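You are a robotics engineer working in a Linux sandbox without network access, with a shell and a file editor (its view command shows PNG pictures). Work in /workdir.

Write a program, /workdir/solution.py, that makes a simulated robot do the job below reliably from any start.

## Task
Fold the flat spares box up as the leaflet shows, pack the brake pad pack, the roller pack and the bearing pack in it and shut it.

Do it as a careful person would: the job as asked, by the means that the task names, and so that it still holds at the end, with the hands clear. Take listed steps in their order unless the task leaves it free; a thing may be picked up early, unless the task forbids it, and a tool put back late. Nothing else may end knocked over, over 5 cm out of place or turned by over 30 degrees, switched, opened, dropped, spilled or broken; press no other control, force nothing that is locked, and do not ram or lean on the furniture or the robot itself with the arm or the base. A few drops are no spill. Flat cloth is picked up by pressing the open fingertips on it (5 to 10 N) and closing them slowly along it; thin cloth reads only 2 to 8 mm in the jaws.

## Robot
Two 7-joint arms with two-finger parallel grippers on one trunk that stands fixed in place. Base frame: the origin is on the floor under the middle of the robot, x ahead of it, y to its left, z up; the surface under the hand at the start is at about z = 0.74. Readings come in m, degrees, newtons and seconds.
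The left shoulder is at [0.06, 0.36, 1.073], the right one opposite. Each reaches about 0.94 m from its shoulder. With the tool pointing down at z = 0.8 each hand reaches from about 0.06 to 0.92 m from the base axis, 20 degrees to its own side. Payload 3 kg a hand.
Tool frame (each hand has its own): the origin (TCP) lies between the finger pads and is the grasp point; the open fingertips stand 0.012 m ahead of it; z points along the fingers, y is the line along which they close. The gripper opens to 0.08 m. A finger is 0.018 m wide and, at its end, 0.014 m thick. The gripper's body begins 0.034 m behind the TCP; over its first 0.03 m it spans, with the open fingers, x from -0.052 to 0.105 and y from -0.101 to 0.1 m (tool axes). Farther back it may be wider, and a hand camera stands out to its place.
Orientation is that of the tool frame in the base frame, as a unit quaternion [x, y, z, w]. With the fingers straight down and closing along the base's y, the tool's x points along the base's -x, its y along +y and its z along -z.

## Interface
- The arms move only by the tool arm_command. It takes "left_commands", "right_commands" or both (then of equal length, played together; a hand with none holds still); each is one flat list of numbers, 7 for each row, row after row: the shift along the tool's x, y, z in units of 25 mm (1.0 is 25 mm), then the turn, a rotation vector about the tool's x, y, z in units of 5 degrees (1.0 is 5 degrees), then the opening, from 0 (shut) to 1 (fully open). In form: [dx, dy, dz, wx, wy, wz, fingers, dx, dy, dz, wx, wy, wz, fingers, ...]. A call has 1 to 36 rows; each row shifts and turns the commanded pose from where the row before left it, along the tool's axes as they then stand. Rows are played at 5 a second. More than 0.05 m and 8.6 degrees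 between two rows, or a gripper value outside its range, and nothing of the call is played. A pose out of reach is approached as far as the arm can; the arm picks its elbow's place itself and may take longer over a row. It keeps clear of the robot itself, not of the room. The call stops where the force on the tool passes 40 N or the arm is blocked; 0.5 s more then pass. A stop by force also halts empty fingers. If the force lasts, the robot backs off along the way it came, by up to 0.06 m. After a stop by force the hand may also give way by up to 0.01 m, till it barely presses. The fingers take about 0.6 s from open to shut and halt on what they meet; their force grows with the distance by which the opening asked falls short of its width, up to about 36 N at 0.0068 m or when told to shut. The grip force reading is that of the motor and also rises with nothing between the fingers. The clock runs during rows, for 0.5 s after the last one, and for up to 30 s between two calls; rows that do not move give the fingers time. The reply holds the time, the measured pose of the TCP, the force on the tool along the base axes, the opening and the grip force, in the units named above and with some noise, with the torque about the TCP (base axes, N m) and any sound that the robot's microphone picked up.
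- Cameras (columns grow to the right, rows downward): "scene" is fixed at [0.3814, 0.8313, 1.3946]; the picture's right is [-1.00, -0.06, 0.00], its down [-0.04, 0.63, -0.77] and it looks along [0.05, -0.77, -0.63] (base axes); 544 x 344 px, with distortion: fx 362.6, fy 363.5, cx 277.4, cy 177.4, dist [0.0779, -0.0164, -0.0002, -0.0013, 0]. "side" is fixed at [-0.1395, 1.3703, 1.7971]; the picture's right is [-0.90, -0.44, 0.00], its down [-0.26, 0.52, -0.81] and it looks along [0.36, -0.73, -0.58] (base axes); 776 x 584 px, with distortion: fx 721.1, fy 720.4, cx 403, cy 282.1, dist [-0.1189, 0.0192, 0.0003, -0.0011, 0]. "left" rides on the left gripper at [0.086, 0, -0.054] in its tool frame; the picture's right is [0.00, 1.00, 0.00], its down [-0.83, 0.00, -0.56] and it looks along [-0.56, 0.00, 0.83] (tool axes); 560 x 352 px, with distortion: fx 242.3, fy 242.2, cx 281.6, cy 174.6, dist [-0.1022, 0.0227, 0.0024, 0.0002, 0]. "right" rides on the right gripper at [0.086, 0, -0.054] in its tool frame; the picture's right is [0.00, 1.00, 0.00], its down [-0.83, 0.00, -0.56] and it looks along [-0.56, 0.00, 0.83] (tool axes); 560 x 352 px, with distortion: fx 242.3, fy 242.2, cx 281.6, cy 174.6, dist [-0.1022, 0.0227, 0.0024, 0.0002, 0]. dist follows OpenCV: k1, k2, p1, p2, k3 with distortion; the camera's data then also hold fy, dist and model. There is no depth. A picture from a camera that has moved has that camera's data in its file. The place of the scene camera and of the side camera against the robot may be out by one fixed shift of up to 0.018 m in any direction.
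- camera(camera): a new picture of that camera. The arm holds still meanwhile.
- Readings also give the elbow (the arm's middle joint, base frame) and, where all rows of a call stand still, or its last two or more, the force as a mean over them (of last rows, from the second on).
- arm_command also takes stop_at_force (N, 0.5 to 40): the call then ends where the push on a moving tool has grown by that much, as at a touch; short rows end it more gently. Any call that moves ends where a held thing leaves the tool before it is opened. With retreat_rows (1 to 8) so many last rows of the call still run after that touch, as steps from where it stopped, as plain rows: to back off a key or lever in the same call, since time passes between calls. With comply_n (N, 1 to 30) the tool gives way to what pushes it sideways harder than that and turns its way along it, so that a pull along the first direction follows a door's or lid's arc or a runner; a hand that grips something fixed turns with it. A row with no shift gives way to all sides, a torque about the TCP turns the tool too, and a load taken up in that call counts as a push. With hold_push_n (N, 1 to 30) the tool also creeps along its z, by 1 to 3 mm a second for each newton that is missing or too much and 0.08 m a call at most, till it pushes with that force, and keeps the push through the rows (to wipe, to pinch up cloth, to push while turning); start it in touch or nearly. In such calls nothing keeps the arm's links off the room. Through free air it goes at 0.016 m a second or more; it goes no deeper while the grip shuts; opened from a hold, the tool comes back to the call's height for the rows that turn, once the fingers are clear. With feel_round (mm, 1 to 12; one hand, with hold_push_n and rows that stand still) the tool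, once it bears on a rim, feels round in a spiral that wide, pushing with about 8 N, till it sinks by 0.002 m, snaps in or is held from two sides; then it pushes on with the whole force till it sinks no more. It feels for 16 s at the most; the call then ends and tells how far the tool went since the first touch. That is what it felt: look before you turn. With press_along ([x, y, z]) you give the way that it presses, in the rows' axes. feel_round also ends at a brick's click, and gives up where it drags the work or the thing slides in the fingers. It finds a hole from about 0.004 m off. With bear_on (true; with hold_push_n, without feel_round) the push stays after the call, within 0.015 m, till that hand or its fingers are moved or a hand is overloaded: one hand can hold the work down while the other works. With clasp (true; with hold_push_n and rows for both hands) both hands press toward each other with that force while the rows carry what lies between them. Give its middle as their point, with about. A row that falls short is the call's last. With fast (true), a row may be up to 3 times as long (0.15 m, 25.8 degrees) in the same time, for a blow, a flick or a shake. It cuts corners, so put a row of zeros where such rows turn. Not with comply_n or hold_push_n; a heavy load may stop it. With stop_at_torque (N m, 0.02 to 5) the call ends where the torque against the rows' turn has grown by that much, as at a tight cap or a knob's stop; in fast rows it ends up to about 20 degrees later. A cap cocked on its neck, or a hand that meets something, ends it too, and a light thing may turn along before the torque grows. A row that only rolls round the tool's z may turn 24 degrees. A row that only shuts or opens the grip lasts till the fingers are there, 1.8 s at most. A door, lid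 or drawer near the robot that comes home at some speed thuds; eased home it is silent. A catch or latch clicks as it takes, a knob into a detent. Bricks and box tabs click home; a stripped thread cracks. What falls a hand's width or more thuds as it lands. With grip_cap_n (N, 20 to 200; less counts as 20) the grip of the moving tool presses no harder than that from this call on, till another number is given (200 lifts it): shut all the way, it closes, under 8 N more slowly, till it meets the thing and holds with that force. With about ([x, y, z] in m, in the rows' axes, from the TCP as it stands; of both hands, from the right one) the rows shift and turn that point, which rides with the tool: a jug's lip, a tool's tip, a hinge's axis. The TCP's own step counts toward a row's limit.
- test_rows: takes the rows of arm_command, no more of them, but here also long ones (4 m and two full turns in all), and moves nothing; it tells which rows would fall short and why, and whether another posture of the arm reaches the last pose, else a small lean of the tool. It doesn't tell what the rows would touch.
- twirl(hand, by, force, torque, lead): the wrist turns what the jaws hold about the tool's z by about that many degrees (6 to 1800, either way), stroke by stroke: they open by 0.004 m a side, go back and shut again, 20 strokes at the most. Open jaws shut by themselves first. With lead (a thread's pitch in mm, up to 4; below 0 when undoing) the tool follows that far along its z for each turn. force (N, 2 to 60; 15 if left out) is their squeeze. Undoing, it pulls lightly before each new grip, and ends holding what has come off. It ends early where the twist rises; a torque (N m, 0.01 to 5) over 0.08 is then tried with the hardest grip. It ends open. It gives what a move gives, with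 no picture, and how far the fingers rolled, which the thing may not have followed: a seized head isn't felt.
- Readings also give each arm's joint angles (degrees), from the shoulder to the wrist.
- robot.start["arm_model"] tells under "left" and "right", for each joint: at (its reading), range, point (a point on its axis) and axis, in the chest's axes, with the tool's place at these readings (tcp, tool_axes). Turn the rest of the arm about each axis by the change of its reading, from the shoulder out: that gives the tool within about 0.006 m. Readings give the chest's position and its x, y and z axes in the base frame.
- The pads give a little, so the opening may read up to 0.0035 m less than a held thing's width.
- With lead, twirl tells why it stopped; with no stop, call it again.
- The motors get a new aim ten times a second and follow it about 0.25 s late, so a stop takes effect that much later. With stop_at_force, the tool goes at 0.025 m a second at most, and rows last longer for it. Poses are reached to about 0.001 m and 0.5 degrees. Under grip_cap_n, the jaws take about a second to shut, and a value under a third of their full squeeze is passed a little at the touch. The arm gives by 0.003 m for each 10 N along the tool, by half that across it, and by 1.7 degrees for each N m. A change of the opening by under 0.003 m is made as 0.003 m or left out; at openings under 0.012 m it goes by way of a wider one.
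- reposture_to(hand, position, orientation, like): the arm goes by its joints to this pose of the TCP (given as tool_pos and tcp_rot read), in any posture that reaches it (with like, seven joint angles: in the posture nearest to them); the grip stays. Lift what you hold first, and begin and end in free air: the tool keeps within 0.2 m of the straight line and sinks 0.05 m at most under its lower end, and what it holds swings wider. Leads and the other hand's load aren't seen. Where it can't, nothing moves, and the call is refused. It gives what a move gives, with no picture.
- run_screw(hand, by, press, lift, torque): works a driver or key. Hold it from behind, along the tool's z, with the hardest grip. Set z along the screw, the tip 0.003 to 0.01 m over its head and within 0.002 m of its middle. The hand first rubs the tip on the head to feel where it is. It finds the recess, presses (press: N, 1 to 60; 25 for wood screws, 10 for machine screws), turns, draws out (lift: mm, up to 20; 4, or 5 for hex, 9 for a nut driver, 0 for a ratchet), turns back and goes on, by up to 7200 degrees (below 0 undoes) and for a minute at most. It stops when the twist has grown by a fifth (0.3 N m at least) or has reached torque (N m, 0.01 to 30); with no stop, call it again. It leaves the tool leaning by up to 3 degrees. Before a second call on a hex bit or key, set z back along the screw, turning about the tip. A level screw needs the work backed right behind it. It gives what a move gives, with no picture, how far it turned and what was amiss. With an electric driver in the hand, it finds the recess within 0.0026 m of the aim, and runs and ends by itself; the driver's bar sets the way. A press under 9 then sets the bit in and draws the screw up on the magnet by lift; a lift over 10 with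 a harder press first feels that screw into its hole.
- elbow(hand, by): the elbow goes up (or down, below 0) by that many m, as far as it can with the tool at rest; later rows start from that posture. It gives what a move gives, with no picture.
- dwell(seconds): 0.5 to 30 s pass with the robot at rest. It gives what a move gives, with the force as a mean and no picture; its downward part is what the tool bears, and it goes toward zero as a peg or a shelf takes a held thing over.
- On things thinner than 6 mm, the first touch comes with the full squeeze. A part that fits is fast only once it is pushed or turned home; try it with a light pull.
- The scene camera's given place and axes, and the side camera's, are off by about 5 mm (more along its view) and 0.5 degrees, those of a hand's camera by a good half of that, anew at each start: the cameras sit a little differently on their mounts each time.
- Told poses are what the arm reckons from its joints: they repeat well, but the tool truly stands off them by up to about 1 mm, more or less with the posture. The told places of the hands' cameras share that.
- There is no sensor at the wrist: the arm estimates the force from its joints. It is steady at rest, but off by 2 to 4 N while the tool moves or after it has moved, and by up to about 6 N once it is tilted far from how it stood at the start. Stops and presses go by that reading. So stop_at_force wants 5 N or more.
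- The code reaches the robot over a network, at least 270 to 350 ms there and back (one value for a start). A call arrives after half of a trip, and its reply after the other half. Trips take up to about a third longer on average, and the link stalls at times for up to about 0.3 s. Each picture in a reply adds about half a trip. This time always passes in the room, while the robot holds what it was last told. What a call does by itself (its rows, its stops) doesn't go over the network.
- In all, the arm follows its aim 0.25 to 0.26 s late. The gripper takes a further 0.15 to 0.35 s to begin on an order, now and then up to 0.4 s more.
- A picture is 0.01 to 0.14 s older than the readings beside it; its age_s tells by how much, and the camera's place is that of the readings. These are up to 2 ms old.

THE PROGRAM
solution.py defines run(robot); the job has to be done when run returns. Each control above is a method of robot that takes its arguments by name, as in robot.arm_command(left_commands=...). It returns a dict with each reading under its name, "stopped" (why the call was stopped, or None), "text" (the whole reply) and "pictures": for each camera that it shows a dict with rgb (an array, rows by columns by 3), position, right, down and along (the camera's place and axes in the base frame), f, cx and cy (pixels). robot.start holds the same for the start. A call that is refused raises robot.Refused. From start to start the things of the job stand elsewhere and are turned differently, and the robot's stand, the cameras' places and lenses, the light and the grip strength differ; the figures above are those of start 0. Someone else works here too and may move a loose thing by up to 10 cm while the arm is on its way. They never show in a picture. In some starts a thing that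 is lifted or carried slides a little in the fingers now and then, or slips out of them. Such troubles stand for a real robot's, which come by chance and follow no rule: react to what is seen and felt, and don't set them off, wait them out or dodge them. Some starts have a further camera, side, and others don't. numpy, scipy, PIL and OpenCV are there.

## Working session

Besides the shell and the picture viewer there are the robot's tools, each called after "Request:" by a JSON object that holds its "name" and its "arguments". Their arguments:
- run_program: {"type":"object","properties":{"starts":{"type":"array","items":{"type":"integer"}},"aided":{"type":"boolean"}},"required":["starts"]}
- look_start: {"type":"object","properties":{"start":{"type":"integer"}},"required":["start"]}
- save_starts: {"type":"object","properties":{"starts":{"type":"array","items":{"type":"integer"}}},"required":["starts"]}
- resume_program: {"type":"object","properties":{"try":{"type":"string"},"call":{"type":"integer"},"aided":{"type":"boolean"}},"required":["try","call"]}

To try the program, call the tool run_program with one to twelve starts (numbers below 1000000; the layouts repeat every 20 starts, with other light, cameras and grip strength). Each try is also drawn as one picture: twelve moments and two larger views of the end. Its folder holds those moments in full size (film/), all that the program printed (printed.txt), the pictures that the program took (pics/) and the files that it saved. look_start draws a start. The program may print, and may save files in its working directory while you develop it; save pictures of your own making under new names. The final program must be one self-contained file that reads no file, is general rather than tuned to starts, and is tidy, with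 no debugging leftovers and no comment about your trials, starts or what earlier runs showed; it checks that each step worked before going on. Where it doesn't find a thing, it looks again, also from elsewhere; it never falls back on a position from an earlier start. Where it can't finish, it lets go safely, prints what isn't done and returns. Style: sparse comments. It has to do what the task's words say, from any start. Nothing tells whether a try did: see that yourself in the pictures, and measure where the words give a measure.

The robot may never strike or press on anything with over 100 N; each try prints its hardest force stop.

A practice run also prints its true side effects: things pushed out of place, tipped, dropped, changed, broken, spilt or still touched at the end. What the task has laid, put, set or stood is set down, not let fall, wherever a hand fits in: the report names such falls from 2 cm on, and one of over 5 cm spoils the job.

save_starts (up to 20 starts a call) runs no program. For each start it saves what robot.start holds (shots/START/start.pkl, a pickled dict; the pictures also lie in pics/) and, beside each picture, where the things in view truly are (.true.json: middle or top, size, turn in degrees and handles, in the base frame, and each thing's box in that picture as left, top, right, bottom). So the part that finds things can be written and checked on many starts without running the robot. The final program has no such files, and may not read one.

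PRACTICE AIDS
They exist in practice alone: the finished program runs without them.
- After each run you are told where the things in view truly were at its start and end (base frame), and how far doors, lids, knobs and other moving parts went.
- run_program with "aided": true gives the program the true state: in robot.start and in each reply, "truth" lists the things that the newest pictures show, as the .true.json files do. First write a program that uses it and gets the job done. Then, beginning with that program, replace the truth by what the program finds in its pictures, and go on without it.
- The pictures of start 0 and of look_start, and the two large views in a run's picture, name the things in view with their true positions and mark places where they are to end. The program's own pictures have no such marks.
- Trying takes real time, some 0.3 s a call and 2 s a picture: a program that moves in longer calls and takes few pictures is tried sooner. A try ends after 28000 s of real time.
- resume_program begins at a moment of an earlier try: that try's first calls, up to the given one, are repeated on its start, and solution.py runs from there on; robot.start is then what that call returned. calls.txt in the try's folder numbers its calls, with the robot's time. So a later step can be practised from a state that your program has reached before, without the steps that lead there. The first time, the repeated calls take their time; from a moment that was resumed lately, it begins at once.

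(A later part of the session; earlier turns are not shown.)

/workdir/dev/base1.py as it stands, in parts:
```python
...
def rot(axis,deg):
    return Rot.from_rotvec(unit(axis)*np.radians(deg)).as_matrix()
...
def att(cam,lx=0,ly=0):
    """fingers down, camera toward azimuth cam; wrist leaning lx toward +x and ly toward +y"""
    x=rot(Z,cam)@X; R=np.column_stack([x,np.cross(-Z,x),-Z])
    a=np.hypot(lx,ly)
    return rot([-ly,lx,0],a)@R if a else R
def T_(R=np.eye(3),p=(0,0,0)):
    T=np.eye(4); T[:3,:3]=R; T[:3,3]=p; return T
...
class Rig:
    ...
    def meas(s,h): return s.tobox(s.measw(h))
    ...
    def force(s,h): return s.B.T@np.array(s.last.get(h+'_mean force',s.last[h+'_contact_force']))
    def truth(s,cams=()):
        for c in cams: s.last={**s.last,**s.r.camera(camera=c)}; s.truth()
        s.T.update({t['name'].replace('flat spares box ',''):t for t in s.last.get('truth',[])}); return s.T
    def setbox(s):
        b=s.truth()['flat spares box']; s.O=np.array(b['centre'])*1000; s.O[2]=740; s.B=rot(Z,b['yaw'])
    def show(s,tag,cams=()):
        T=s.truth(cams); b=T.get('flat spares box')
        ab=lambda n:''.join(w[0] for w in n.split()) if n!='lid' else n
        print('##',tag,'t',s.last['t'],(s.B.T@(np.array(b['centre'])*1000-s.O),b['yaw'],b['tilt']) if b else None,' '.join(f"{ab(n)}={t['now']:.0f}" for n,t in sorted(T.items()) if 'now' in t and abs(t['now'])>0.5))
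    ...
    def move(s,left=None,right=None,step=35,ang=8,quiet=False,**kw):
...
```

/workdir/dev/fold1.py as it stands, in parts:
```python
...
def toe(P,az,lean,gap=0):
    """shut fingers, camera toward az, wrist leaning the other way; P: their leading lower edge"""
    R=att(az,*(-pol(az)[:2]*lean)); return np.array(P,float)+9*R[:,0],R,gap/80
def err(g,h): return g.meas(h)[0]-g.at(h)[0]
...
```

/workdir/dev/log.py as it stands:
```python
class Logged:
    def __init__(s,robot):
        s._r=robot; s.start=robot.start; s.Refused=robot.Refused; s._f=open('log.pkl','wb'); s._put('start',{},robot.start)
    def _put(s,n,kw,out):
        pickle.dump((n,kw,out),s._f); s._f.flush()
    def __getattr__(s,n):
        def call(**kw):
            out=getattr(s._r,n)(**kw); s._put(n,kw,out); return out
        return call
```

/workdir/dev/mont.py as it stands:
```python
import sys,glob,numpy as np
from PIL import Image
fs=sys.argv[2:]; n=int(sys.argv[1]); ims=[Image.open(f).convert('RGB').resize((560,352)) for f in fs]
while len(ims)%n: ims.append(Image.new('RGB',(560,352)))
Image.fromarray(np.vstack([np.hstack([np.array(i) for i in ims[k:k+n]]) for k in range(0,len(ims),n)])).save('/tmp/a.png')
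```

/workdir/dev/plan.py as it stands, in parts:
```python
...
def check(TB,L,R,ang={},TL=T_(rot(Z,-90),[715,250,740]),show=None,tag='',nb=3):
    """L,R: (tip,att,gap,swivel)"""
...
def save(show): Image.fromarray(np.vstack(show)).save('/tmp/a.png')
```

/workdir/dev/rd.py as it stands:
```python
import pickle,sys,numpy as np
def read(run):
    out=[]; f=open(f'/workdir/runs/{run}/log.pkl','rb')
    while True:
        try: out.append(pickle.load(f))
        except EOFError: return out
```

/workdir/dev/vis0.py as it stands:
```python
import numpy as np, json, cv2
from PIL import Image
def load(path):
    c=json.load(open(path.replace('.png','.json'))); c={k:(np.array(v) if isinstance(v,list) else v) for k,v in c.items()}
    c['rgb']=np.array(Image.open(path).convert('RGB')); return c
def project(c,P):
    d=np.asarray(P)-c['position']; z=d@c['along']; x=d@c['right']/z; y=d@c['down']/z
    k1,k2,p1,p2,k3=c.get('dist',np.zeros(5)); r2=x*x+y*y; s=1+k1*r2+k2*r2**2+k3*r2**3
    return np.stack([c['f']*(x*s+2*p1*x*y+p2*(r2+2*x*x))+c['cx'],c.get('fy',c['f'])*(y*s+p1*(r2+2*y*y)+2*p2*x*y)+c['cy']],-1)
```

Request:
{"name": "resume_program", "arguments": {"try": "037_start2", "call": 81, "aided": true}}

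```text
start 2: the program ran to its end; ended at 281 s after 11 calls; force stops 0; side effects: spares box lid is still touched; picture: runs/039_start2/film.png
truly, at the start (base frame, m): flat spares box middle [0.449, 0.109, 0.741], turned -1.0 degrees; brake pad pack middle [0.438, -0.238, 0.75], turned -107.0 degrees; flat spares box inside top [0.449, 0.111, 0.743], turned -1.0 degrees; roller pack middle [0.619, -0.097, 0.75], turned -84.0 degrees; bearing pack middle [0.553, -0.288, 0.749], turned -136.0 degrees; leaflet middle [0.822, 0.07, 0.873], turned -86.0 degrees; flat spares box right side middle [0.568, 0.108, 0.741], turned to 0.0 degrees (shut 90.0, open 0.0); flat spares box right back ear middle [0.569, 0.221, 0.741], turned to 0.0 degrees (shut 90.0, open 0.0); flat spares box right front ear middle [0.566, -0.004, 0.741], turned to -0.0 degrees (shut 90.0, open 0.0); flat spares box right lid wing middle [0.559, 0.333, 0.741], turned to 0.0 degrees (shut 90.0, open 0.0); flat spares box inner wall middle [0.448, -0.063, 0.741], turned to -0.0 degrees (shut 90.0, open 0.0); flat spares box back wall middle [0.451, 0.223, 0.741], turned to -0.0 degrees (shut 90.0, open 0.0); flat spares box wall top middle [0.448, -0.034, 0.741], turned to -0.0 degrees (shut 90.0, open 0.0); flat spares box front wall middle [0.448, -0.004, 0.741], turned to -0.0 degrees (shut 90.0, open 0.0); flat spares box lid middle [0.452, 0.331, 0.741], turned to 0.0 degrees (shut 90.0, open 0.0); flat spares box left front ear middle [0.33, -0.002, 0.741], turned to -0.0 degrees (shut 90.0, open 0.0)
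truly, at the end (base frame, m): flat spares box middle [0.45, 0.112, 0.742], turned 0.0 degrees; brake pad pack middle [0.438, -0.238, 0.75], turned -107.0 degrees; flat spares box inside top [0.45, 0.114, 0.743], turned 0.0 degrees; roller pack middle [0.619, -0.097, 0.75], turned -84.0 degrees; bearing pack middle [0.553, -0.288, 0.749], turned -136.0 degrees; flat spares box inner wall middle [0.45, 0.033, 0.77], turned to 101.1 degrees (shut 90.0, open 0.0); flat spares box front wall middle [0.451, 0.026, 0.768], turned to 89.6 degrees (shut 90.0, open 0.0); flat spares box wall top middle [0.45, 0.029, 0.795], turned to 78.0 degrees (shut 90.0, open 0.0); flat spares box lid middle [0.449, 0.334, 0.741], turned to 0.6 degrees (shut 90.0, open 0.0); flat spares box back wall middle [0.45, 0.226, 0.742], turned to -0.7 degrees (shut 90.0, open 0.0); flat spares box right front ear middle [0.513, 0.029, 0.768], turned to 89.6 degrees (shut 90.0, open 0.0); flat spares box left front ear middle [0.388, 0.029, 0.768], turned to 89.6 degrees (shut 90.0, open 0.0); flat spares box right back ear middle [0.512, 0.2, 0.768], turned to 81.4 degrees (shut 90.0, open 0.0); flat spares box left back ear middle [0.387, 0.2, 0.768], turned to 80.5 degrees (shut 90.0, open 0.0); flat spares box right lid wing middle [0.557, 0.338, 0.742], turned to 0.2 degrees (shut 90.0, open 0.0); flat spares box right side middle [0.542, 0.113, 0.768], turned to 90.0 degrees (shut 90.0, open 0.0)
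truly, parts that move: flat spares box right side turns from 90 (shut) to 0 (open) degrees: 0 at the start, 0 to 90 on the way, 90 at the end; flat spares box right back ear turns from 90 (shut) to 0 (open) degrees: 0 at the start, 0 to 81.5 on the way, 81.4 at the end; flat spares box right front ear turns from 90 (shut) to 0 (open) degrees: -0 at the start, -0 to 93.2 on the way, 89.6 at the end; flat spares box right lid wing turns from 90 (shut) to 0 (open) degrees: 0 at the start, 0 to 0.2 on the way, 0.2 at the end; flat spares box inner wall turns from 90 (shut) to 0 (open) degrees: -0 at the start, -0 to 108.7 on the way, 101.1 at the end; flat spares box back wall turns from 90 (shut) to 0 (open) degrees: -0 at the start, -0.7 to -0 on the way, -0.7 at the end; flat spares box wall top turns from 90 (shut) to 0 (open) degrees: -0 at the start, -0 to 98 on the way, 78 at the end; flat spares box front wall turns from 90 (shut) to 0 (open) degrees: -0 at the start, -0 to 90.5 on the way, 89.6 at the end
## start t 261.3 (array([450., 112., 741.]), 0.0, 0) fw=90 iw=33 lbe=80 lfe=93 ls=90 rbe=82 rfe=93 rs=90 wt=93
## 154 t 266.2 (array([0., 0., 1.]), 0.0, 0) fw=90 iw=53 lbe=80 lfe=90 ls=90 rbe=81 rfe=90 rs=90 wt=98
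[2.  1.1 2.7] [ 2.1 -0.7  5.2] 0.0299 2.8 []
## 22 t 268.5 (array([0., 0., 1.]), 0.0, 0) fw=90 iw=63 lbe=80 lfe=90 ls=90 rbe=81 rfe=90 rs=90 wt=96
[1.9 1.4 2.3] [ 2.9 -0.6  4.8] 0.0239 6.7 []
## 18 t 270.1 (array([0., 0., 1.]), 0.0, 0) fw=89 iw=68 lbe=80 lfe=90 ls=90 rbe=81 rfe=90 rs=90 wt=93
[1.9 2.1 2.5] [1.1 2.1 3.4] 0.0218 19.6 []
## 14 t 271.7 (array([0., 0., 1.]), 0.0, 0) fw=89 iw=78 lbe=80 lfe=90 ls=90 rbe=81 rfe=90 rs=90 wt=86
[1.8 3.4 2.9] [1.6 3.9 3. ] 0.0195 27.9 []
## 10 t 274.1 (array([0., 0., 1.]), 0.0, 0) fw=90 iw=101 lbe=80 lfe=90 ls=90 rbe=81 rfe=90 rs=90 wt=71
[1.7 2.5 3.5] [2.4 5.5 3.3] 0.0135 26.9 []
## 0 t 275.7 (array([0., 0., 2.]), 0.0, 0) bw=-1 fw=90 iw=109 lbe=80 lfe=90 ls=90 lid=1 rbe=81 rfe=90 rs=90 wt=72
[2.  0.4 3. ] [ 1.9 -0.8  6.9] 0.0091 31.5 []
## open t 278.6 (array([0., 0., 2.]), 0.0, 0) bw=-1 fw=90 iw=102 lbe=80 lfe=90 ls=90 lid=1 rbe=81 rfe=90 rs=90 wt=77
[1.7 0.3 3.3] [ 2.3  1.  -0.7] 0.0242 0.0 []
## raised t 280.8 (array([0., 0., 2.]), 0.0, 0) bw=-1 fw=90 iw=101 lbe=80 lfe=90 ls=90 lid=1 rbe=81 rfe=90 rs=90 wt=78
[2.1 0.4 0.5] [ 1.2 -0.  -0.9] 0.0481 0.2 []
```

```bash
cd /workdir; python3 - <<'EOF'
import sys; sys.path.insert(0,'dev')
from rd import *
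L=read('039_start2')
for n,kw,o in L[3:]:
    print(n,o['t'],[k for k in o if k not in L[4][2]],[l for l in o['text'].split('\n') if l.split(':')[0] not in o or 'sound' in l or 'hear' in l])
print(list(L[5][2]))
EOF
cat > /tmp/e.py <<'EOF'
def run(robot):
    g=Rig(Logged(robot)); g.show('start',['left','right','side']); g.setbox()
    g.cmd['left']=(g.cmd['left'][0]-[0,0,7.8],g.cmd['left'][1]); R=att(-180); x=0
    g.cmd['right']=(g.cmd['right'][0]-[1.8,1.4,2],g.cmd['right'][1])
    def at(y,z,gap,R=R): return np.array([x,y-gap/2,z]),R,gap/80
    def hem(b,gap=60,R=R):
        d=lambda a:np.array([np.sin(np.radians(a)),np.cos(np.radians(a))])
        y,z=np.array([-79.8,54.5])+45*d(b)+1.4*d(b-90)
        return at(y,max(z,11.5),gap or y+88.5,R)
    def st(t): g.show(t); print(err(g,'right'),g.force('right'),g.last['right_finger_gap'],g.last['right_grip_force'],[l for l in g.last['text'].split('\n') if 'click' in l])
    g.move(right=[hem(122,0),(None,),(None,)]+[hem(b,0,R) for b in range(126,155,4)]+[(None,)],step=5,quiet=True); st(154)
    for gap,z in((22,11.5),(19,13),(16,14.5),(13,16),(10,16),(0,16)):
        g.move(right=[(np.array([x,-88.2+max(gap+3,9.5)/2,z]),R,gap/80),(None,),(None,),(None,)],step=2,quiet=True); st(gap)
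    g.move(right=[(None,None,0.3),(None,),(None,),(None,)],quiet=True); st('open')
    for z in(8,5,2):
        g.move(right=[([x,-83.2,z],),(None,)],step=1.2,quiet=True); st(z)
    g.move(right=[([x,-83.2,16],),(None,None,0.6),(None,),(None,),(None,)],quiet=True); st('raised')
    g.move(right=[([x,-83.2,70],),([-30,-150,130],att(-90))],quiet=True); g.show('up',['left','right'])
EOF
cat dev/base1.py dev/log.py dev/fold1.py dev/fold2.py /tmp/e.py > solution.py
```

```text
Traceback (most recent call last):
  File "<stdin>", line 5, in <module>
KeyError: 't'
```

Request:
{"name": "resume_program", "arguments": {"try": "037_start2", "call": 81, "aided": true}}

```text
start 2: the program ran to its end; ended at 295 s after 18 calls; force stops 0; side effects: spares box lid is still touched; picture: runs/040_start2/film.png
truly, at the start (base frame, m): flat spares box middle [0.449, 0.109, 0.741], turned -1.0 degrees; brake pad pack middle [0.438, -0.238, 0.75], turned -107.0 degrees; flat spares box inside top [0.449, 0.111, 0.743], turned -1.0 degrees; roller pack middle [0.619, -0.097, 0.75], turned -84.0 degrees; bearing pack middle [0.553, -0.288, 0.749], turned -136.0 degrees; leaflet middle [0.822, 0.07, 0.873], turned -86.0 degrees; flat spares box right side middle [0.568, 0.108, 0.741], turned to 0.0 degrees (shut 90.0, open 0.0); flat spares box right back ear middle [0.569, 0.221, 0.741], turned to 0.0 degrees (shut 90.0, open 0.0); flat spares box right front ear middle [0.566, -0.004, 0.741], turned to -0.0 degrees (shut 90.0, open 0.0); flat spares box right lid wing middle [0.559, 0.333, 0.741], turned to 0.0 degrees (shut 90.0, open 0.0); flat spares box inner wall middle [0.448, -0.063, 0.741], turned to -0.0 degrees (shut 90.0, open 0.0);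 flat spares box back wall middle [0.451, 0.223, 0.741], turned to -0.0 degrees (shut 90.0, open 0.0); flat spares box wall top middle [0.448, -0.034, 0.741], turned to -0.0 degrees (shut 90.0, open 0.0); flat spares box front wall middle [0.448, -0.004, 0.741], turned to -0.0 degrees (shut 90.0, open 0.0); flat spares box lid middle [0.452, 0.331, 0.741], turned to 0.0 degrees (shut 90.0, open 0.0); flat spares box left front ear middle [0.33, -0.002, 0.741], turned to -0.0 degrees (shut 90.0, open 0.0)
truly, at the end (base frame, m): flat spares box middle [0.45, 0.113, 0.742], turned 0.0 degrees; brake pad pack middle [0.438, -0.238, 0.75], turned -107.0 degrees; flat spares box inside top [0.45, 0.114, 0.743], turned 0.0 degrees; roller pack middle [0.619, -0.097, 0.75], turned -84.0 degrees; bearing pack middle [0.553, -0.288, 0.749], turned -136.0 degrees; flat spares box lid middle [0.449, 0.334, 0.741], turned to 0.1 degrees (shut 90.0, open 0.0); flat spares box back wall middle [0.45, 0.226, 0.741], turned to -0.1 degrees (shut 90.0, open 0.0); flat spares box right back ear middle [0.513, 0.2, 0.768], turned to 81.4 degrees (shut 90.0, open 0.0); flat spares box left back ear middle [0.387, 0.2, 0.768], turned to 80.5 degrees (shut 90.0, open 0.0); flat spares box wall top middle [0.451, 0.029, 0.795], turned to 87.2 degrees (shut 90.0, open 0.0); flat spares box right lid wing middle [0.557, 0.338, 0.742], turned to 0.2 degrees (shut 90.0, open 0.0); flat spares box left lid wing middle [0.342, 0.337, 0.742], turned to 0.3 degrees (shut 90.0, open 0.0); flat spares box front wall middle [0.451, 0.026, 0.768], turned to 89.5 degrees (shut 90.0, open 0.0); flat spares box inner wall middle [0.451, 0.033, 0.769], turned to 92.0 degrees (shut 90.0, open 0.0);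 flat spares box lid flap middle [0.449, 0.437, 0.741], turned to 0.0 degrees (shut 90.0, open 0.0); flat spares box right side middle [0.542, 0.113, 0.768], turned to 89.9 degrees (shut 90.0, open 0.0)
truly, parts that move: flat spares box right side turns from 90 (shut) to 0 (open) degrees: 0 at the start, 0 to 90 on the way, 89.9 at the end; flat spares box right back ear turns from 90 (shut) to 0 (open) degrees: 0 at the start, 0 to 81.5 on the way, 81.4 at the end; flat spares box right front ear turns from 90 (shut) to 0 (open) degrees: -0 at the start, -0 to 93.2 on the way, 89.6 at the end; flat spares box right lid wing turns from 90 (shut) to 0 (open) degrees: 0 at the start, 0 to 0.2 on the way, 0.2 at the end; flat spares box inner wall turns from 90 (shut) to 0 (open) degrees: -0 at the start, -0 to 109 on the way, 92 at the end; flat spares box back wall turns from 90 (shut) to 0 (open) degrees: -0 at the start, -0.5 to 0.3 on the way, -0.1 at the end; flat spares box wall top turns from 90 (shut) to 0 (open) degrees: -0 at the start, -0 to 98 on the way, 87.2 at the end; flat spares box front wall turns from 90 (shut) to 0 (open) degrees: -0 at the start, -0 to 90.5 on the way, 89.5 at the end
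## start t 261.3 (array([450., 112., 741.]), 0.0, 0) fw=90 iw=33 lbe=80 lfe=93 ls=90 rbe=82 rfe=93 rs=90 wt=93
## 154 t 266.2 (array([0., 0., 1.]), 0.0, 0) fw=90 iw=53 lbe=80 lfe=90 ls=90 rbe=81 rfe=90 rs=90 wt=98
[2.  1.1 2.7] [ 2.1 -0.7  5.2] 0.0299 2.8 []
## 22 t 268.5 (array([0., 0., 1.]), 0.0, 0) fw=90 iw=62 lbe=80 lfe=90 ls=90 rbe=81 rfe=90 rs=90 wt=96
[1.9 0.4 4. ] [ 2.2 -3.2 10.1] 0.0242 9.7 []
## 19 t 270.8 (array([0., 1., 1.]), 0.0, 0) fw=89 iw=67 lbe=80 lfe=90 ls=90 rbe=81 rfe=90 rs=90 wt=94
[1.9 0.8 2.6] [ 1.9 -0.3  3.9] 0.0226 19.1 []
## 16 t 273.2 (array([0., 1., 1.]), 0.0, 0) fw=89 iw=78 lbe=80 lfe=90 ls=90 rbe=81 rfe=90 rs=90 wt=86
[2.2 1.1 1.9] [ 3.  -0.1  3.1] 0.0203 18.7 []
## 13 t 275.5 (array([0., 1., 2.]), 0.0, 0) fw=89 iw=90 lbe=80 lfe=90 ls=90 rbe=81 rfe=90 rs=90 wt=78
[1.9 1.2 1.8] [2.4 1.2 0.9] 0.0169 18.7 []
## 10 t 277.7 (array([0., 1., 1.]), 0.0, 0) fw=90 iw=105 lbe=80 lfe=90 ls=90 rbe=81 rfe=90 rs=90 wt=70
[2.  0.5 1.8] [ 2.8 -0.5  3.6] 0.0125 9.9 []
## 0 t 279.8 (array([0., 1., 2.]), 0.0, 0) fw=90 iw=109 lbe=80 lfe=90 ls=90 rbe=81 rfe=90 rs=90 wt=71
[1.8 0.5 1.9] [ 3.6 -0.3  5.2] 0.0091 31.5 []
## open t 282.6 (array([0., 1., 2.]), 0.0, 0) fw=90 iw=103 lbe=80 lfe=90 ls=90 rbe=81 rfe=90 rs=90 wt=76
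[1.5 0.4 2.2] [ 2.3  0.9 -0.5] 0.0242 0.0 []
## 8 t 285.1 (array([0., 1., 2.]), 0.0, 0) fw=90 iw=99 lbe=80 lfe=90 ls=90 rbe=81 rfe=90 rs=90 wt=80
[1.7 0.6 2.7] [2.  0.3 3.1] 0.0242 0.1 ['heard: click, click']
## 5 t 286.7 (array([0., 1., 2.]), 0.0, 0) fw=90 iw=98 lbe=80 lfe=90 ls=90 rbe=81 rfe=90 rs=90 wt=81
[1.9 1.7 5.4] [-0.4 -0.6 10.4] 0.0242 0.1 []
## 2 t 288.3 (array([0., 1., 2.]), 0.0, 0) fw=90 iw=92 lbe=80 lfe=90 ls=90 rbe=81 rfe=90 rs=90 wt=87
[1.9 1.8 7.8] [ 1.2 -0.8 14.4] 0.0242 0.0 []
## raised t 290.7 (array([0., 1., 2.]), 0.0, 0) fw=90 iw=92 lbe=80 lfe=90 ls=90 rbe=81 rfe=90 rs=90 wt=87
[1.1 0.1 1.3] [ 1.6  0.7 -1.4] 0.0481 0.0 []
## up t 294.3 (array([0., 1., 2.]), 0.0, 0) fw=90 iw=92 lbe=80 lfe=90 ls=90 rbe=81 rfe=90 rs=90 wt=87
```

```bash
cd /workdir; ls runs/040_start2/pics; tail -3 runs/040_start2/calls.txt; python3 dev/mont.py 2 $(ls runs/040_start2/pics/*left.png | tail -1) $(ls runs/040_start2/pics/*right.png | tail -1) runs/040_start2/film/11*.png runs/040_start2/film/05*.png; cat /tmp/top.py; python3 - <<'EOF'
import sys; sys.path.insert(0,'dev')
from rd import *
L=read('040_start2')
for n,kw,o in L[3:]:
    if 'click' in o['text']: print(list(o)); print(o['text'])
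EOF
```

```text
113_left.json
113_left.png
114_right.json
114_right.png
115_side.json
115_side.png
131_left.json
131_left.png
132_right.json
132_right.png
97 294.3 s arm_command
98 294.6 s camera
99 295.1 s camera
import sys; sys.path.insert(0,'/workdir/dev')
from vis0 import *
def ortho(c,x0,x1,y0,y1,s,z=0.74):
    xs=np.arange(x1,x0,-s); ys=np.arange(y1,y0,-s)
    P=np.stack([*np.meshgrid(xs,ys,indexing='ij'),np.full((len(xs),len(ys)),z)],-1)
    uv=project(c,P).astype(np.float32); im=cv2.remap(c['rgb'],uv[...,0],uv[...,1],cv2.INTER_LINEAR)
    for x in np.arange(0.1,x1,0.1):
        i=int(round((x1-x)/s)); im[i,::4]=(255,255,0)
    for y in np.arange(-0.4,y1,0.2):
        j=int(round((y1-y)/s))
        if j<im.shape[1]: im[::4,j]=(255,255,0)
    return im
if __name__=='__main__':
    ims=[ortho(load(f'shots/{n}/pics/000_side.png'),0.05,0.95,-0.6,0.9,0.004) for n in range(20)]
    Image.fromarray(np.vstack([np.hstack(ims[i*4:i*4+4]) for i in range(5)])).save('/tmp/a.png')
['stopped', 'text', 't', 'left_tool_pos', 'left_tcp_rot', 'left_contact_force', 'left_torque', 'left_finger_gap', 'left_grip_force', 'left_joint angles', 'left_elbow', 'right_tool_pos', 'right_tcp_rot', 'right_contact_force', 'right_torque', 'right_finger_gap', 'right_grip_force', 'right_joint angles', 'right_elbow', "right joints allow a turn about the tool's z of", 'chest position', 'chest axes', 'heard', 'truth', 'pictures']
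t: 285.1
left_tool_pos: [0.4515, 0.2816, 0.7565]
left_tcp_rot: [0.706, 0.703, -0.057, 0.058]
left_contact_force: [-6.2, 2.5, 25.2]
left_torque: [-0.11, 0.05, 0.18]
left_finger_gap: 0.0759
left_grip_force: 0.0
left_joint angles: [-20.7, 24.4, 24.4, 153.6, -8.4, 3.7, -80.0]
left_elbow: [0.2581, 0.3981, 1.3298]
right_tool_pos: [0.4516, 0.0294, 0.7627]
right_tcp_rot: [0.0, 1.0, 0.0, 0.003]
right_contact_force: [2.0, 0.3, 3.1]
right_torque: [-0.08, 0.11, -0.07]
right_finger_gap: 0.0242
right_grip_force: 0.1
right_joint angles: [-12.7, 56.6, 55.8, 118.8, -70.2, 47.4, 87.9]
right_elbow: [0.3569, -0.357, 1.208]
right joints allow a turn about the tool's z of: [110.0, -300.0]
chest position: [-0.0006, -0.0001, 1.0729]
chest axes: [[1.0, 0.0, 0.0006], [0.0, 1.0, 0.0003], [-0.0006, -0.0003, 1.0]]
heard: click, click
```

View /tmp/a.png

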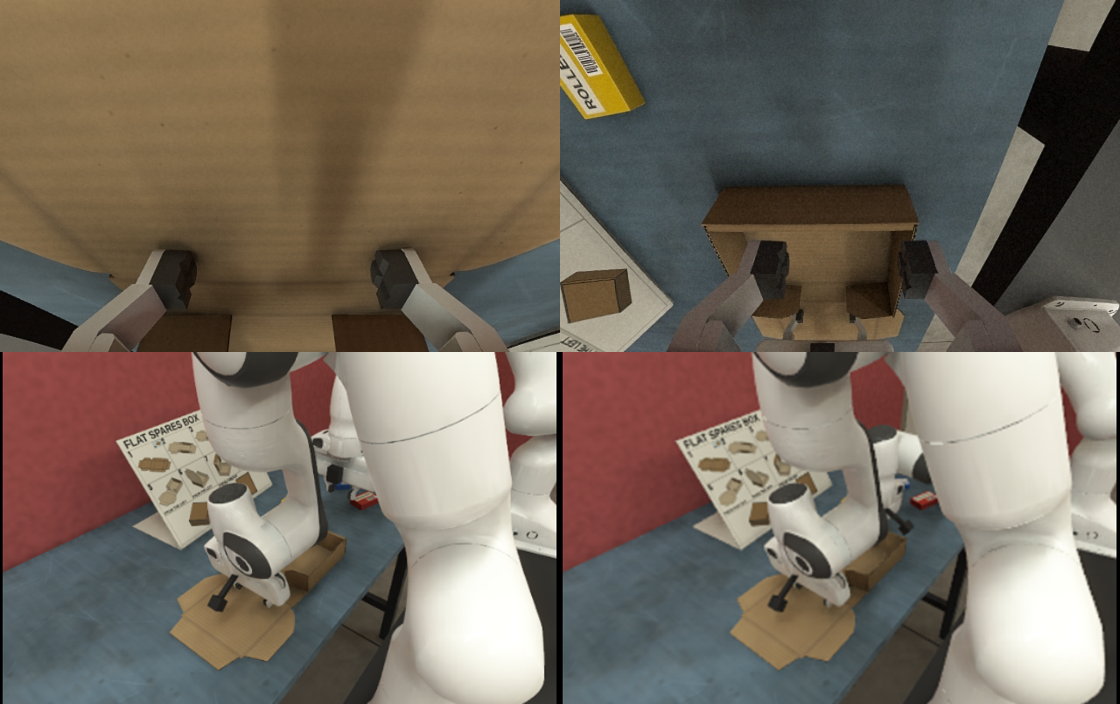

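```bash
cd /workdir; ls runs/00[2-5]*/pics | head -60; python3 - <<'EOF'
import sys,glob; sys.path.insert(0,'dev')
from vis0 import *
# which saved hand pictures look most nearly at the leaflet
best=[]
for f in glob.glob('runs/*/pics/*.png'):
    if 'left' not in f and 'right' not in f: continue
    try: c=load(f)
    except Exception: continue
    d=np.array([0.822,0.07,0.873])-c['position']; best.append((d@c['along']/np.linalg.norm(d),f))
print(sorted(best)[::-1][:5])
EOF
```

```text
runs/002_start2/pics:
000_left.json
000_left.png
000_right.json
000_right.png
000_scene.json
000_scene.png
000_side.json
000_side.png
002_left.json
002_left.png
004_left.json
004_left.png
007_left.json
007_left.png
009_left.json
009_left.png
012_left.json
012_left.png
015_left.json
015_left.png

runs/003_start2/pics:
000_left.json
000_left.png
000_right.json
000_right.png
000_scene.json
000_scene.png
000_side.json
000_side.png
006_left.json
006_left.png
009_left.json
009_left.png
012_left.json
012_left.png
016_left.json
016_left.png
018_left.json
018_left.png
022_left.json
022_left.png

runs/004_start2/pics:
000_left.json
000_left.png
000_right.json
000_right.png
000_scene.json
000_scene.png
000_side.json
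000_side.png
005_scene.json
005_scene.png

runs/005_start2/pics:
000_left.json
000_left.png
000_right.json
[(np.float64(0.9996577377660679), 'runs/002_start2/pics/002_left.png'), (np.float64(0.9346060182443674), 'runs/037_start2/pics/001_left.png'), (np.float64(0.9346060182443674), 'runs/034_start2/pics/001_left.png'), (np.float64(0.9346060182443674), 'runs/033_start2/pics/001_left.png'), (np.float64(0.934538446345443), 'runs/037_start2/pics/000_left.png')]
```

```bash
cd /workdir; python3 -c "
from PIL import Image
im=Image.open('runs/002_start2/pics/002_left.png'); im.resize((1400,880),Image.LANCZOS).save('/tmp/a.png')"
```

```text
(no output)
```

View /tmp/a.png

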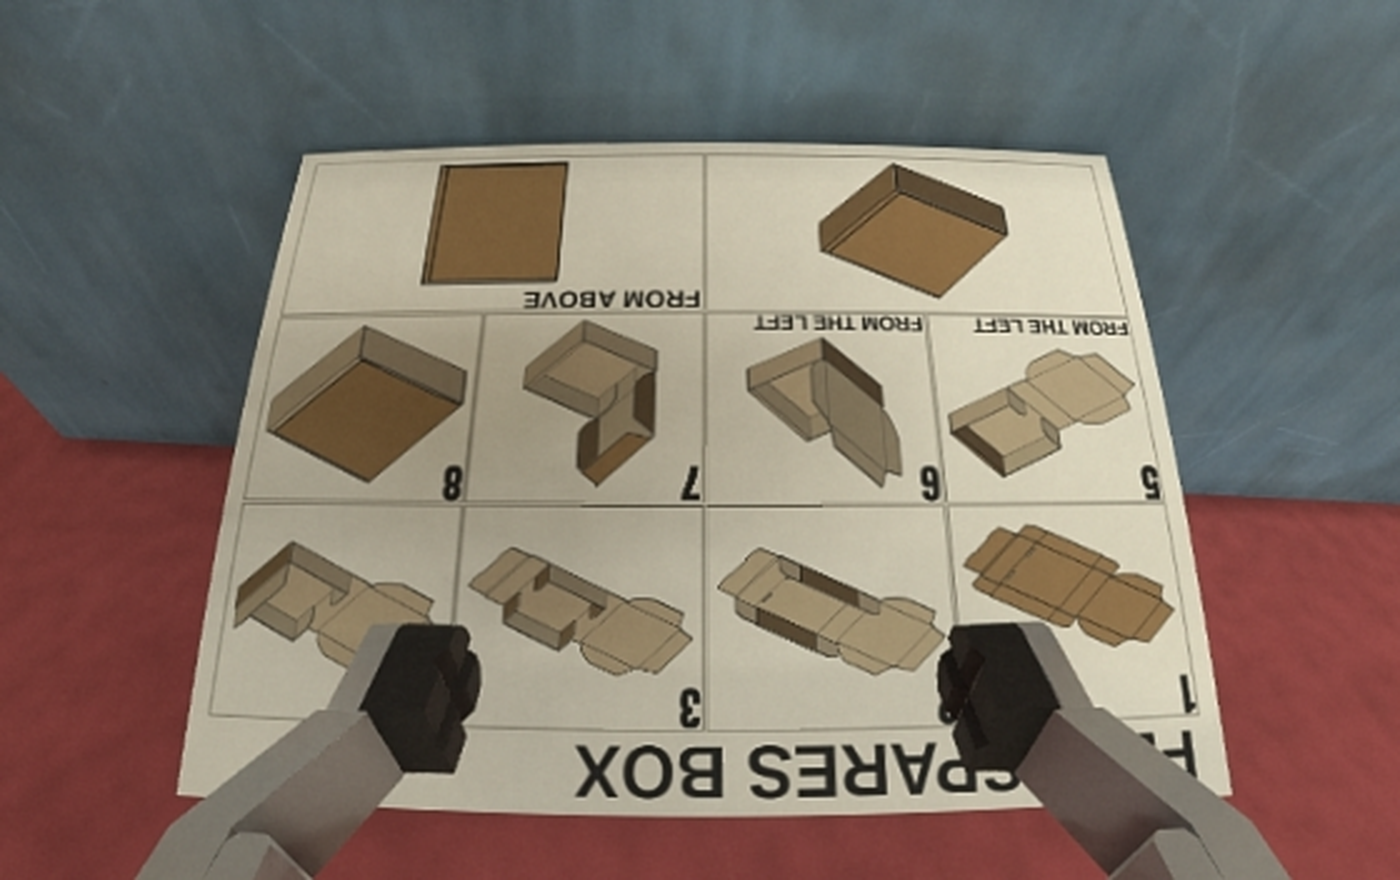

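```bash
cd /workdir; cat > /tmp/p2.py <<'EOF'
import sys; sys.path.insert(0,'/workdir/dev')
from plan import *
def TBt(x,y,th):
    R=rot(X,-th); c=np.array([0,86.5,1.4]); return T_(p=[x,y,740])@T_(R,c-R@c)
tray=dict(rs=90,ls=90,rbe=85,lbe=85,rfe=90,lfe=90,fw=90,wt=90,iw=90)
for xc in(375,450,520):
  TL=T_(rot(Z,-90),[xc+225+96,200,740])
  print('xc',xc)
  for th in(0,45,90):
    for sw in(20,55):
      check(TBt(xc,0,th),([0,-83.2,25],att(0),10,sw),(TBt(0,0,th)[:3,:3].T@(np.array([0,-250,200.])-(TBt(0,0,th)[:3,3]-[0,0,740])),TBt(0,0,th)[:3,:3].T@att(-90),60,30),{**tray,'bw':th},TL,tag=f'tilt {th} sw {sw}',nb=1)
EOF
python3 /tmp/p2.py
```

```text
xc 375
tilt 0 sw 20 qL [ 17  37  34 124 -42  30 -97] qR [-116   38  130  163  -38   50  -43]
    arms [(68.6, 'l.grip', 'r.f2'), (68.7, 'l.grip', 'r.f1')] env [] box []
tilt 0 sw 55 qL [-10  63  64 121 -77  56 -80] qR [-116   38  130  163  -38   50  -43]
    arms [(68.6, 'l.grip', 'r.f2'), (68.7, 'l.grip', 'r.f1')] env [] box []
tilt 45 sw 20 left no IK
tilt 45 sw 55 qL [-44  60  66 143 -98   7 -78] qR [-116   38  130  163  -38   50  -43]
    arms [] env [] box []
tilt 90 sw 20 qL [-52  24  55 157  88  71 100] qR [-116   38  130  163  -38   50  -43]
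    arms [] env [] box []
tilt 90 sw 55 qL [-76  56  73 158  69  39 106] qR [-116   38  130  163  -38   50  -43]
    arms [] env [] box []
xc 450
tilt 0 sw 20 qL [  17   41   31  115  -37   34 -107] qR [-99  32 113 151 -39  50 -45]
    arms [(68.7, 'l.grip', 'r.f1'), (68.7, 'l.grip', 'r.f2')] env [] box []
tilt 0 sw 55 qL [-10  65  63 111 -73  57 -90] qR [-99  32 113 151 -39  50 -45]
    arms [(68.7, 'l.grip', 'r.f1'), (68.7, 'l.grip', 'r.f2')] env [] box []
tilt 45 sw 20 left no IK
tilt 45 sw 55 qL [ -43   60   66  138  -70    8 -107] qR [-99  32 113 151 -39  50 -45]
    arms [] env [] box []
tilt 90 sw 20 qL [-42  28  46 145  85  71 106] qR [-99  32 113 151 -39  50 -45]
    arms [] env [] box []
tilt 90 sw 55 qL [-69  58  70 147  64  41 114] qR [-99  32 113 151 -39  50 -45]
    arms [] env [] box []
xc 520
tilt 0 sw 20 qL [  17   46   28  104  -33   39 -116] qR [-80  29  94 139 -39  51 -48]
    arms [(68.7, 'l.grip', 'r.f1'), (68.7, 'l.grip', 'r.f2')] env [] box []
tilt 0 sw 55 qL [ -8  68  61 100 -70  59 -99] qR [-80  29  94 139 -39  51 -48]
    arms [(68.7, 'l.grip', 'r.f1'), (68.7, 'l.grip', 'r.f2')] env [] box []
tilt 45 sw 20 left no IK
tilt 45 sw 55 qL [ -40   61   66  130  -47   12 -129] qR [-80  29  94 139 -39  51 -48]
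    arms [] env [] box []
tilt 90 sw 20 qL [-34  33  39 133  83  72 112] qR [-80  29  94 139 -39  51 -48]
    arms [] env [] box []
tilt 90 sw 55 left no IK
```

```bash
cd /workdir; cat > dev/fold3.py <<'EOF'
def tipped(th,y=-83.2,z=25):
    Q=rot(X,-th); c=np.array([0,86.5,1.4]); return c+Q@(np.array([0,y,z])-c),Q@att(-180)
def lidpush(th,L=262,back=0,lean=0):
    """left fingers behind the edge L up the back wall and lid"""
    s,k=np.sin(np.radians(th)),np.cos(np.radians(th))
    return toe([0,86.5+L*k+1.4*s+back,1.4+L*s-1.4*k-14],90,lean)
def back(g):
    g.move(left=[(g.meas('left')[0]+[0,0,10],),([60,300,150],att(90),0)],right=[([0,-83.2,90],att(-180),0.4)],quiet=True); g.setbox()
    g.move(right=[tipped(0),(None,None,0),(None,),(None,),(None,)],quiet=True)
    d=g.B.T@np.array([0,-g.O[1],0]); g.move(right=[(tipped(0)[0]+Z*1,),(tipped(0)[0]+Z*1+d,),(tipped(0)[0]+d,)],step=12,quiet=True); g.show('dragged',['left','right']); g.setbox()
    g.move(left=[([0,400,150],att(90),0)],quiet=True)
    g.move(right=[tipped(t) for t in range(4,45,4)]+[(None,)]*10+[tipped(t) for t in range(40,-1,-4)],quiet=True); g.show('creased',['left']); print(err(g,'right'))
    th=g.truth()['back wall']['now']
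    p=lidpush(th,back=10); g.move(left=[(p[0]+Z*40,),p]+[lidpush(t,back=3) for t in np.linspace(th,91,16)],step=25,quiet=True); g.show('upright'); print(err(g,'left'),err(g,'right'))
    g.last=g.r.dwell(seconds=4)
    g.move(left=[lidpush(t,back=3) for t in np.linspace(85,40,8)]+[([100,400,220],)],quiet=True); g.show('set',['left','right'])
    th=g.truth()['back wall']['now']
    g.move(right=[tipped(t) for t in np.linspace(0,th,12)]+[(None,None,0.5),(None,),(None,),(None,),tipped(th,z=90)],quiet=True); g.show('laid',['left','right'])
    g.move(right=[([-60,60,260],att(-165))],quiet=True)
EOF
cat > /tmp/e.py <<'EOF'
def run(robot):
    g=Rig(Logged(robot)); g.show('start',['left','right','side']); g.setbox()
    back(g)
EOF
cat dev/base1.py dev/log.py dev/fold1.py dev/fold2.py dev/fold3.py /tmp/e.py > solution.py
```

```text
(no output)
```

Request:
{"name": "resume_program", "arguments": {"try": "040_start2", "call": 97, "aided": true}}

```text
start 2: the program ran to its end; ended at 343 s after 21 calls; force stops 0; side effects: none; picture: runs/041_start2/film.png
truly, at the start (base frame, m): flat spares box middle [0.449, 0.109, 0.741], turned -1.0 degrees; brake pad pack middle [0.438, -0.238, 0.75], turned -107.0 degrees; flat spares box inside top [0.449, 0.111, 0.743], turned -1.0 degrees; roller pack middle [0.619, -0.097, 0.75], turned -84.0 degrees; bearing pack middle [0.553, -0.288, 0.749], turned -136.0 degrees; leaflet middle [0.822, 0.07, 0.873], turned -86.0 degrees; flat spares box right side middle [0.568, 0.108, 0.741], turned to 0.0 degrees (shut 90.0, open 0.0); flat spares box right back ear middle [0.569, 0.221, 0.741], turned to 0.0 degrees (shut 90.0, open 0.0); flat spares box right front ear middle [0.566, -0.004, 0.741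], turned to -0.0 degrees (shut 90.0, open 0.0); flat spares box right lid wing middle [0.559, 0.333, 0.741], turned to 0.0 degrees (shut 90.0, open 0.0); flat spares box inner wall middle [0.448, -0.063, 0.741], turned to -0.0 degrees (shut 90.0, open 0.0); flat spares box back wall middle [0.451, 0.223, 0.741], turned to -0.0 degrees (shut 90.0, open 0.0); flat spares box wall top middle [0.448, -0.034, 0.741], turned to -0.0 degrees (shut 90.0, open 0.0); flat spares box front wall middle [0.448, -0.004, 0.741], turned to -0.0 degrees (shut 90.0, open 0.0); flat spares box lid middle [0.452, 0.331, 0.741], turned to 0.0 degrees (shut 90.0, open 0.0); flat spares box left front ear middle [0.33, -0.002, 0.741], turned to -0.0 degrees (shut 90.0, open 0.0)
truly, at the end (base frame, m): flat spares box middle [0.452, 0.002, 0.741], turned 0.0 degrees; brake pad pack middle [0.438, -0.238, 0.75], turned -107.0 degrees; flat spares box inside top [0.452, 0.004, 0.743], turned 0.0 degrees; roller pack middle [0.619, -0.097, 0.75], turned -84.0 degrees; bearing pack middle [0.553, -0.288, 0.749], turned -136.0 degrees; flat spares box lid flap middle [0.453, 0.326, 0.766], turned to 0.0 degrees (shut 90.0, open 0.0); flat spares box left back ear middle [0.389, 0.091, 0.769], turned to 80.2 degrees (shut 90.0, open 0.0); flat spares box left side middle [0.36, 0.003, 0.768], turned to 89.0 degrees (shut 90.0, open 0.0); flat spares box wall top middle [0.452, -0.081, 0.795], turned to 83.2 degrees (shut 90.0, open 0.0); flat spares box right lid wing middle [0.561, 0.226, 0.756], turned to 0.2 degrees (shut 90.0, open 0.0); flat spares box right back ear middle [0.515, 0.09, 0.769], turned to 81.1 degrees (shut 90.0, open 0.0); flat spares box back wall middle [0.453, 0.115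, 0.745], turned to 6.6 degrees (shut 90.0, open 0.0); flat spares box inner wall middle [0.452, -0.077, 0.769], turned to 96.0 degrees (shut 90.0, open 0.0); flat spares box lid middle [0.453, 0.223, 0.756], turned to -0.8 degrees (shut 90.0, open 0.0); flat spares box front wall middle [0.452, -0.084, 0.768], turned to 89.5 degrees (shut 90.0, open 0.0); flat spares box right side middle [0.544, 0.002, 0.768], turned to 89.0 degrees (shut 90.0, open 0.0)
truly, parts that move: flat spares box right side turns from 90 (shut) to 0 (open) degrees: 0 at the start, 0 to 90 on the way, 89 at the end; flat spares box right back ear turns from 90 (shut) to 0 (open) degrees: 0 at the start, 0 to 81.5 on the way, 81.1 at the end; flat spares box right front ear turns from 90 (shut) to 0 (open) degrees: -0 at the start, -0 to 93.2 on the way, 89.6 at the end; flat spares box right lid wing turns from 90 (shut) to 0 (open) degrees: 0 at the start, 0 to 0.2 on the way, 0.2 at the end; flat spares box inner wall turns from 90 (shut) to 0 (open) degrees: -0 at the start, -0 to 109 on the way, 96 at the end; flat spares box back wall turns from 90 (shut) to 0 (open) degrees: -0 at the start, -0.5 to 6.6 on the way, 6.6 at the end; flat spares box wall top turns from 90 (shut) to 0 (open) degrees: -0 at the start, -0 to 98 on the way, 83.2 at the end; flat spares box front wall turns from 90 (shut) to 0 (open) degrees: -0 at the start, -0 to 90.5 on the way, 89.5 at the end
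## start t 294.3 (array([450., 113., 742.]), 0.0, 0) fw=90 iw=92 lbe=80 lfe=90 rbe=81 rs=90 wt=87
## dragged t 306.1 (array([   1., -112.,    2.]), 0.0, 0) fw=90 iw=93 lbe=80 lfe=90 ls=90 rbe=81 rfe=90 rs=90 wt=87
## creased t 315.6 (array([1., 0., 2.]), 0.0, 0) bw=6 fw=90 iw=97 lbe=80 lfe=90 ls=89 lid=-1 rbe=81 rfe=90 rs=89 wt=84
[-0.3  0.5 -0.3]
## upright t 325.3 (array([1., 0., 2.]), 0.0, 0) bw=6 fw=90 iw=97 lbe=80 lfe=90 ls=89 lid=-1 rbe=81 rfe=90 rs=89 wt=84
[-0.7  0.3 -7.4] [ 0.5 -0.2 -0.4]
## set t 333.5 (array([1., 0., 2.]), 0.0, 0) bw=6 fw=90 iw=97 lbe=80 lfe=90 ls=89 lid=-1 rbe=81 rfe=90 rs=89 wt=84
## laid t 339.3 (array([1., 1., 1.]), 0.0, 0) bw=7 fw=90 iw=96 lbe=80 lfe=90 ls=89 lid=-1 rbe=81 rfe=90 rs=89 wt=83
```

```bash
cd /workdir; cat > /tmp/p2.py <<'EOF'
import sys; sys.path.insert(0,'/workdir/dev')
from plan import *
def TBt(x,y,th):
    R=rot(X,-th); c=np.array([0,86.5,1.4]); return T_(p=[x,y,740])@T_(R,c-R@c)
tray=dict(rs=90,ls=90,rbe=85,lbe=85,rfe=90,lfe=90,fw=90,wt=90,iw=90)
sh=[]
for xc in(375,450,520):
  TL=T_(rot(Z,-90),[xc+225+96,200,740])
  print('xc',xc)
  for th in(0,45,92):
    for sw in(10,40):
      T=TBt(xc,0,th)
      check(T,(T[:3,:3].T@(np.array([480,560,950.])-T[:3,3]),T[:3,:3].T@att(45),60,30),([-91.5,-35,33],att(-90,0,-38),3,sw),{**tray,'bw':th},TL,tag=f'tilt {th} sw {sw}',nb=1,show=sh if xc==450 and sw==10 else None)
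save(sh)
EOF
python3 /tmp/p2.py
```

```text
xc 375
tilt 0 sw 10 qL [-124   29   99  140  -38   52 -133] qR [  18   19   31  150  133   22 -175]
    arms [] env [(18.7, 'r.cam', 'E.table')] box [(1.6, 'r.body', 'B.wt')]
tilt 0 sw 40 right no IK
tilt 45 sw 10 qL [-124   29   99  140  -38   52 -133] qR [  7  13  51 143 -23  37 -12]
    arms [] env [] box [(1.6, 'r.body', 'B.wt')]
tilt 45 sw 40 qL [-124   29   99  140  -38   52 -133] qR [-20  41  78 139 -57  55  11]
    arms [] env [] box [(1.6, 'r.body', 'B.wt')]
tilt 92 sw 10 qL [-124   29   99  140  -38   52 -133] qR [ 62  48  14  80 -22 107 -10]
    arms [(31.2, 'l.sh', 'r.w5'), (43.6, 'l.sh', 'r.plate')] env [] box [(1.6, 'r.body', 'B.wt')]
tilt 92 sw 40 qL [-124   29   99  140  -38   52 -133] qR [ 39  60  48  78 -43 117   4]
    arms [(50.5, 'l.sh', 'r.w5'), (62.2, 'l.sh', 'r.plate')] env [] box [(1.6, 'r.body', 'B.wt')]
xc 450
tilt 0 sw 10 qL [-124   29   99  140  -38   52 -133] qR [  16   22   27  143  115   21 -163]
    arms [] env [(18.7, 'r.cam', 'E.table')] box [(1.6, 'r.body', 'B.wt')]
tilt 0 sw 40 qL [-124   29   99  140  -38   52 -133] qR [-24  47  51 157  -6 -21 -71]
    arms [] env [(18.7, 'r.cam', 'E.table')] box [(1.6, 'r.body', 'B.wt')]
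tilt 45 sw 10 qL [-124   29   99  140  -38   52 -133] qR [ 14  17  38 135 -23  39 -20]
    arms [] env [] box [(1.6, 'r.body', 'B.wt')]
tilt 45 sw 40 qL [-124   29   99  140  -38   52 -133] qR [-20  42  73 132 -57  57   2]
    arms [] env [] box [(1.6, 'r.body', 'B.wt')]
tilt 92 sw 10 qL [-124   29   99  140  -38   52 -133] qR [ 58  53  12  70 -27 110 -16]
    arms [(63.8, 'l.sh', 'r.w5'), (77.0, 'l.sh', 'r.plate')] env [] box [(1.6, 'r.body', 'B.wt')]
tilt 92 sw 40 qL [-124   29   99  140  -38   52 -133] qR [ 39  63  46  68 -49 120  -5]
    arms [(78.3, 'l.sh', 'r.w5')] env [] box [(1.6, 'r.body', 'B.wt')]
xc 520
tilt 0 sw 10 qL [-124   29   99  140  -38   52 -133] qR [  15   26   23  136   98   21 -151]
    arms [] env [(18.7, 'r.cam', 'E.table')] box [(1.6, 'r.body', 'B.wt')]
tilt 0 sw 40 qL [-124   29   99  140  -38   52 -133] qR [ -22   47   60  136   85   -4 -153]
    arms [] env [(18.7, 'r.cam', 'E.table')] box [(1.6, 'r.body', 'B.wt')]
tilt 45 sw 10 qL [-124   29   99  140  -38   52 -133] qR [ 18  21  29 126 -23  42 -27]
    arms [] env [] box [(1.6, 'r.body', 'B.wt')]
tilt 45 sw 40 qL [-124   29   99  140  -38   52 -133] qR [-17  44  67 123 -56  59  -6]
    arms [] env [] box [(1.6, 'r.body', 'B.wt')]
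tilt 92 sw 10 qL [-124   29   99  140  -38   52 -133] qR [ 56  62  11  55 -32 114 -23]
    arms [] env [] box [(1.6, 'r.body', 'B.wt')]
tilt 92 sw 40 qL [-124   29   99  140  -38   52 -133] qR [ 41  69  43  53 -56 123 -15]
    arms [] env [] box [(1.6, 'r.body', 'B.wt')]
```

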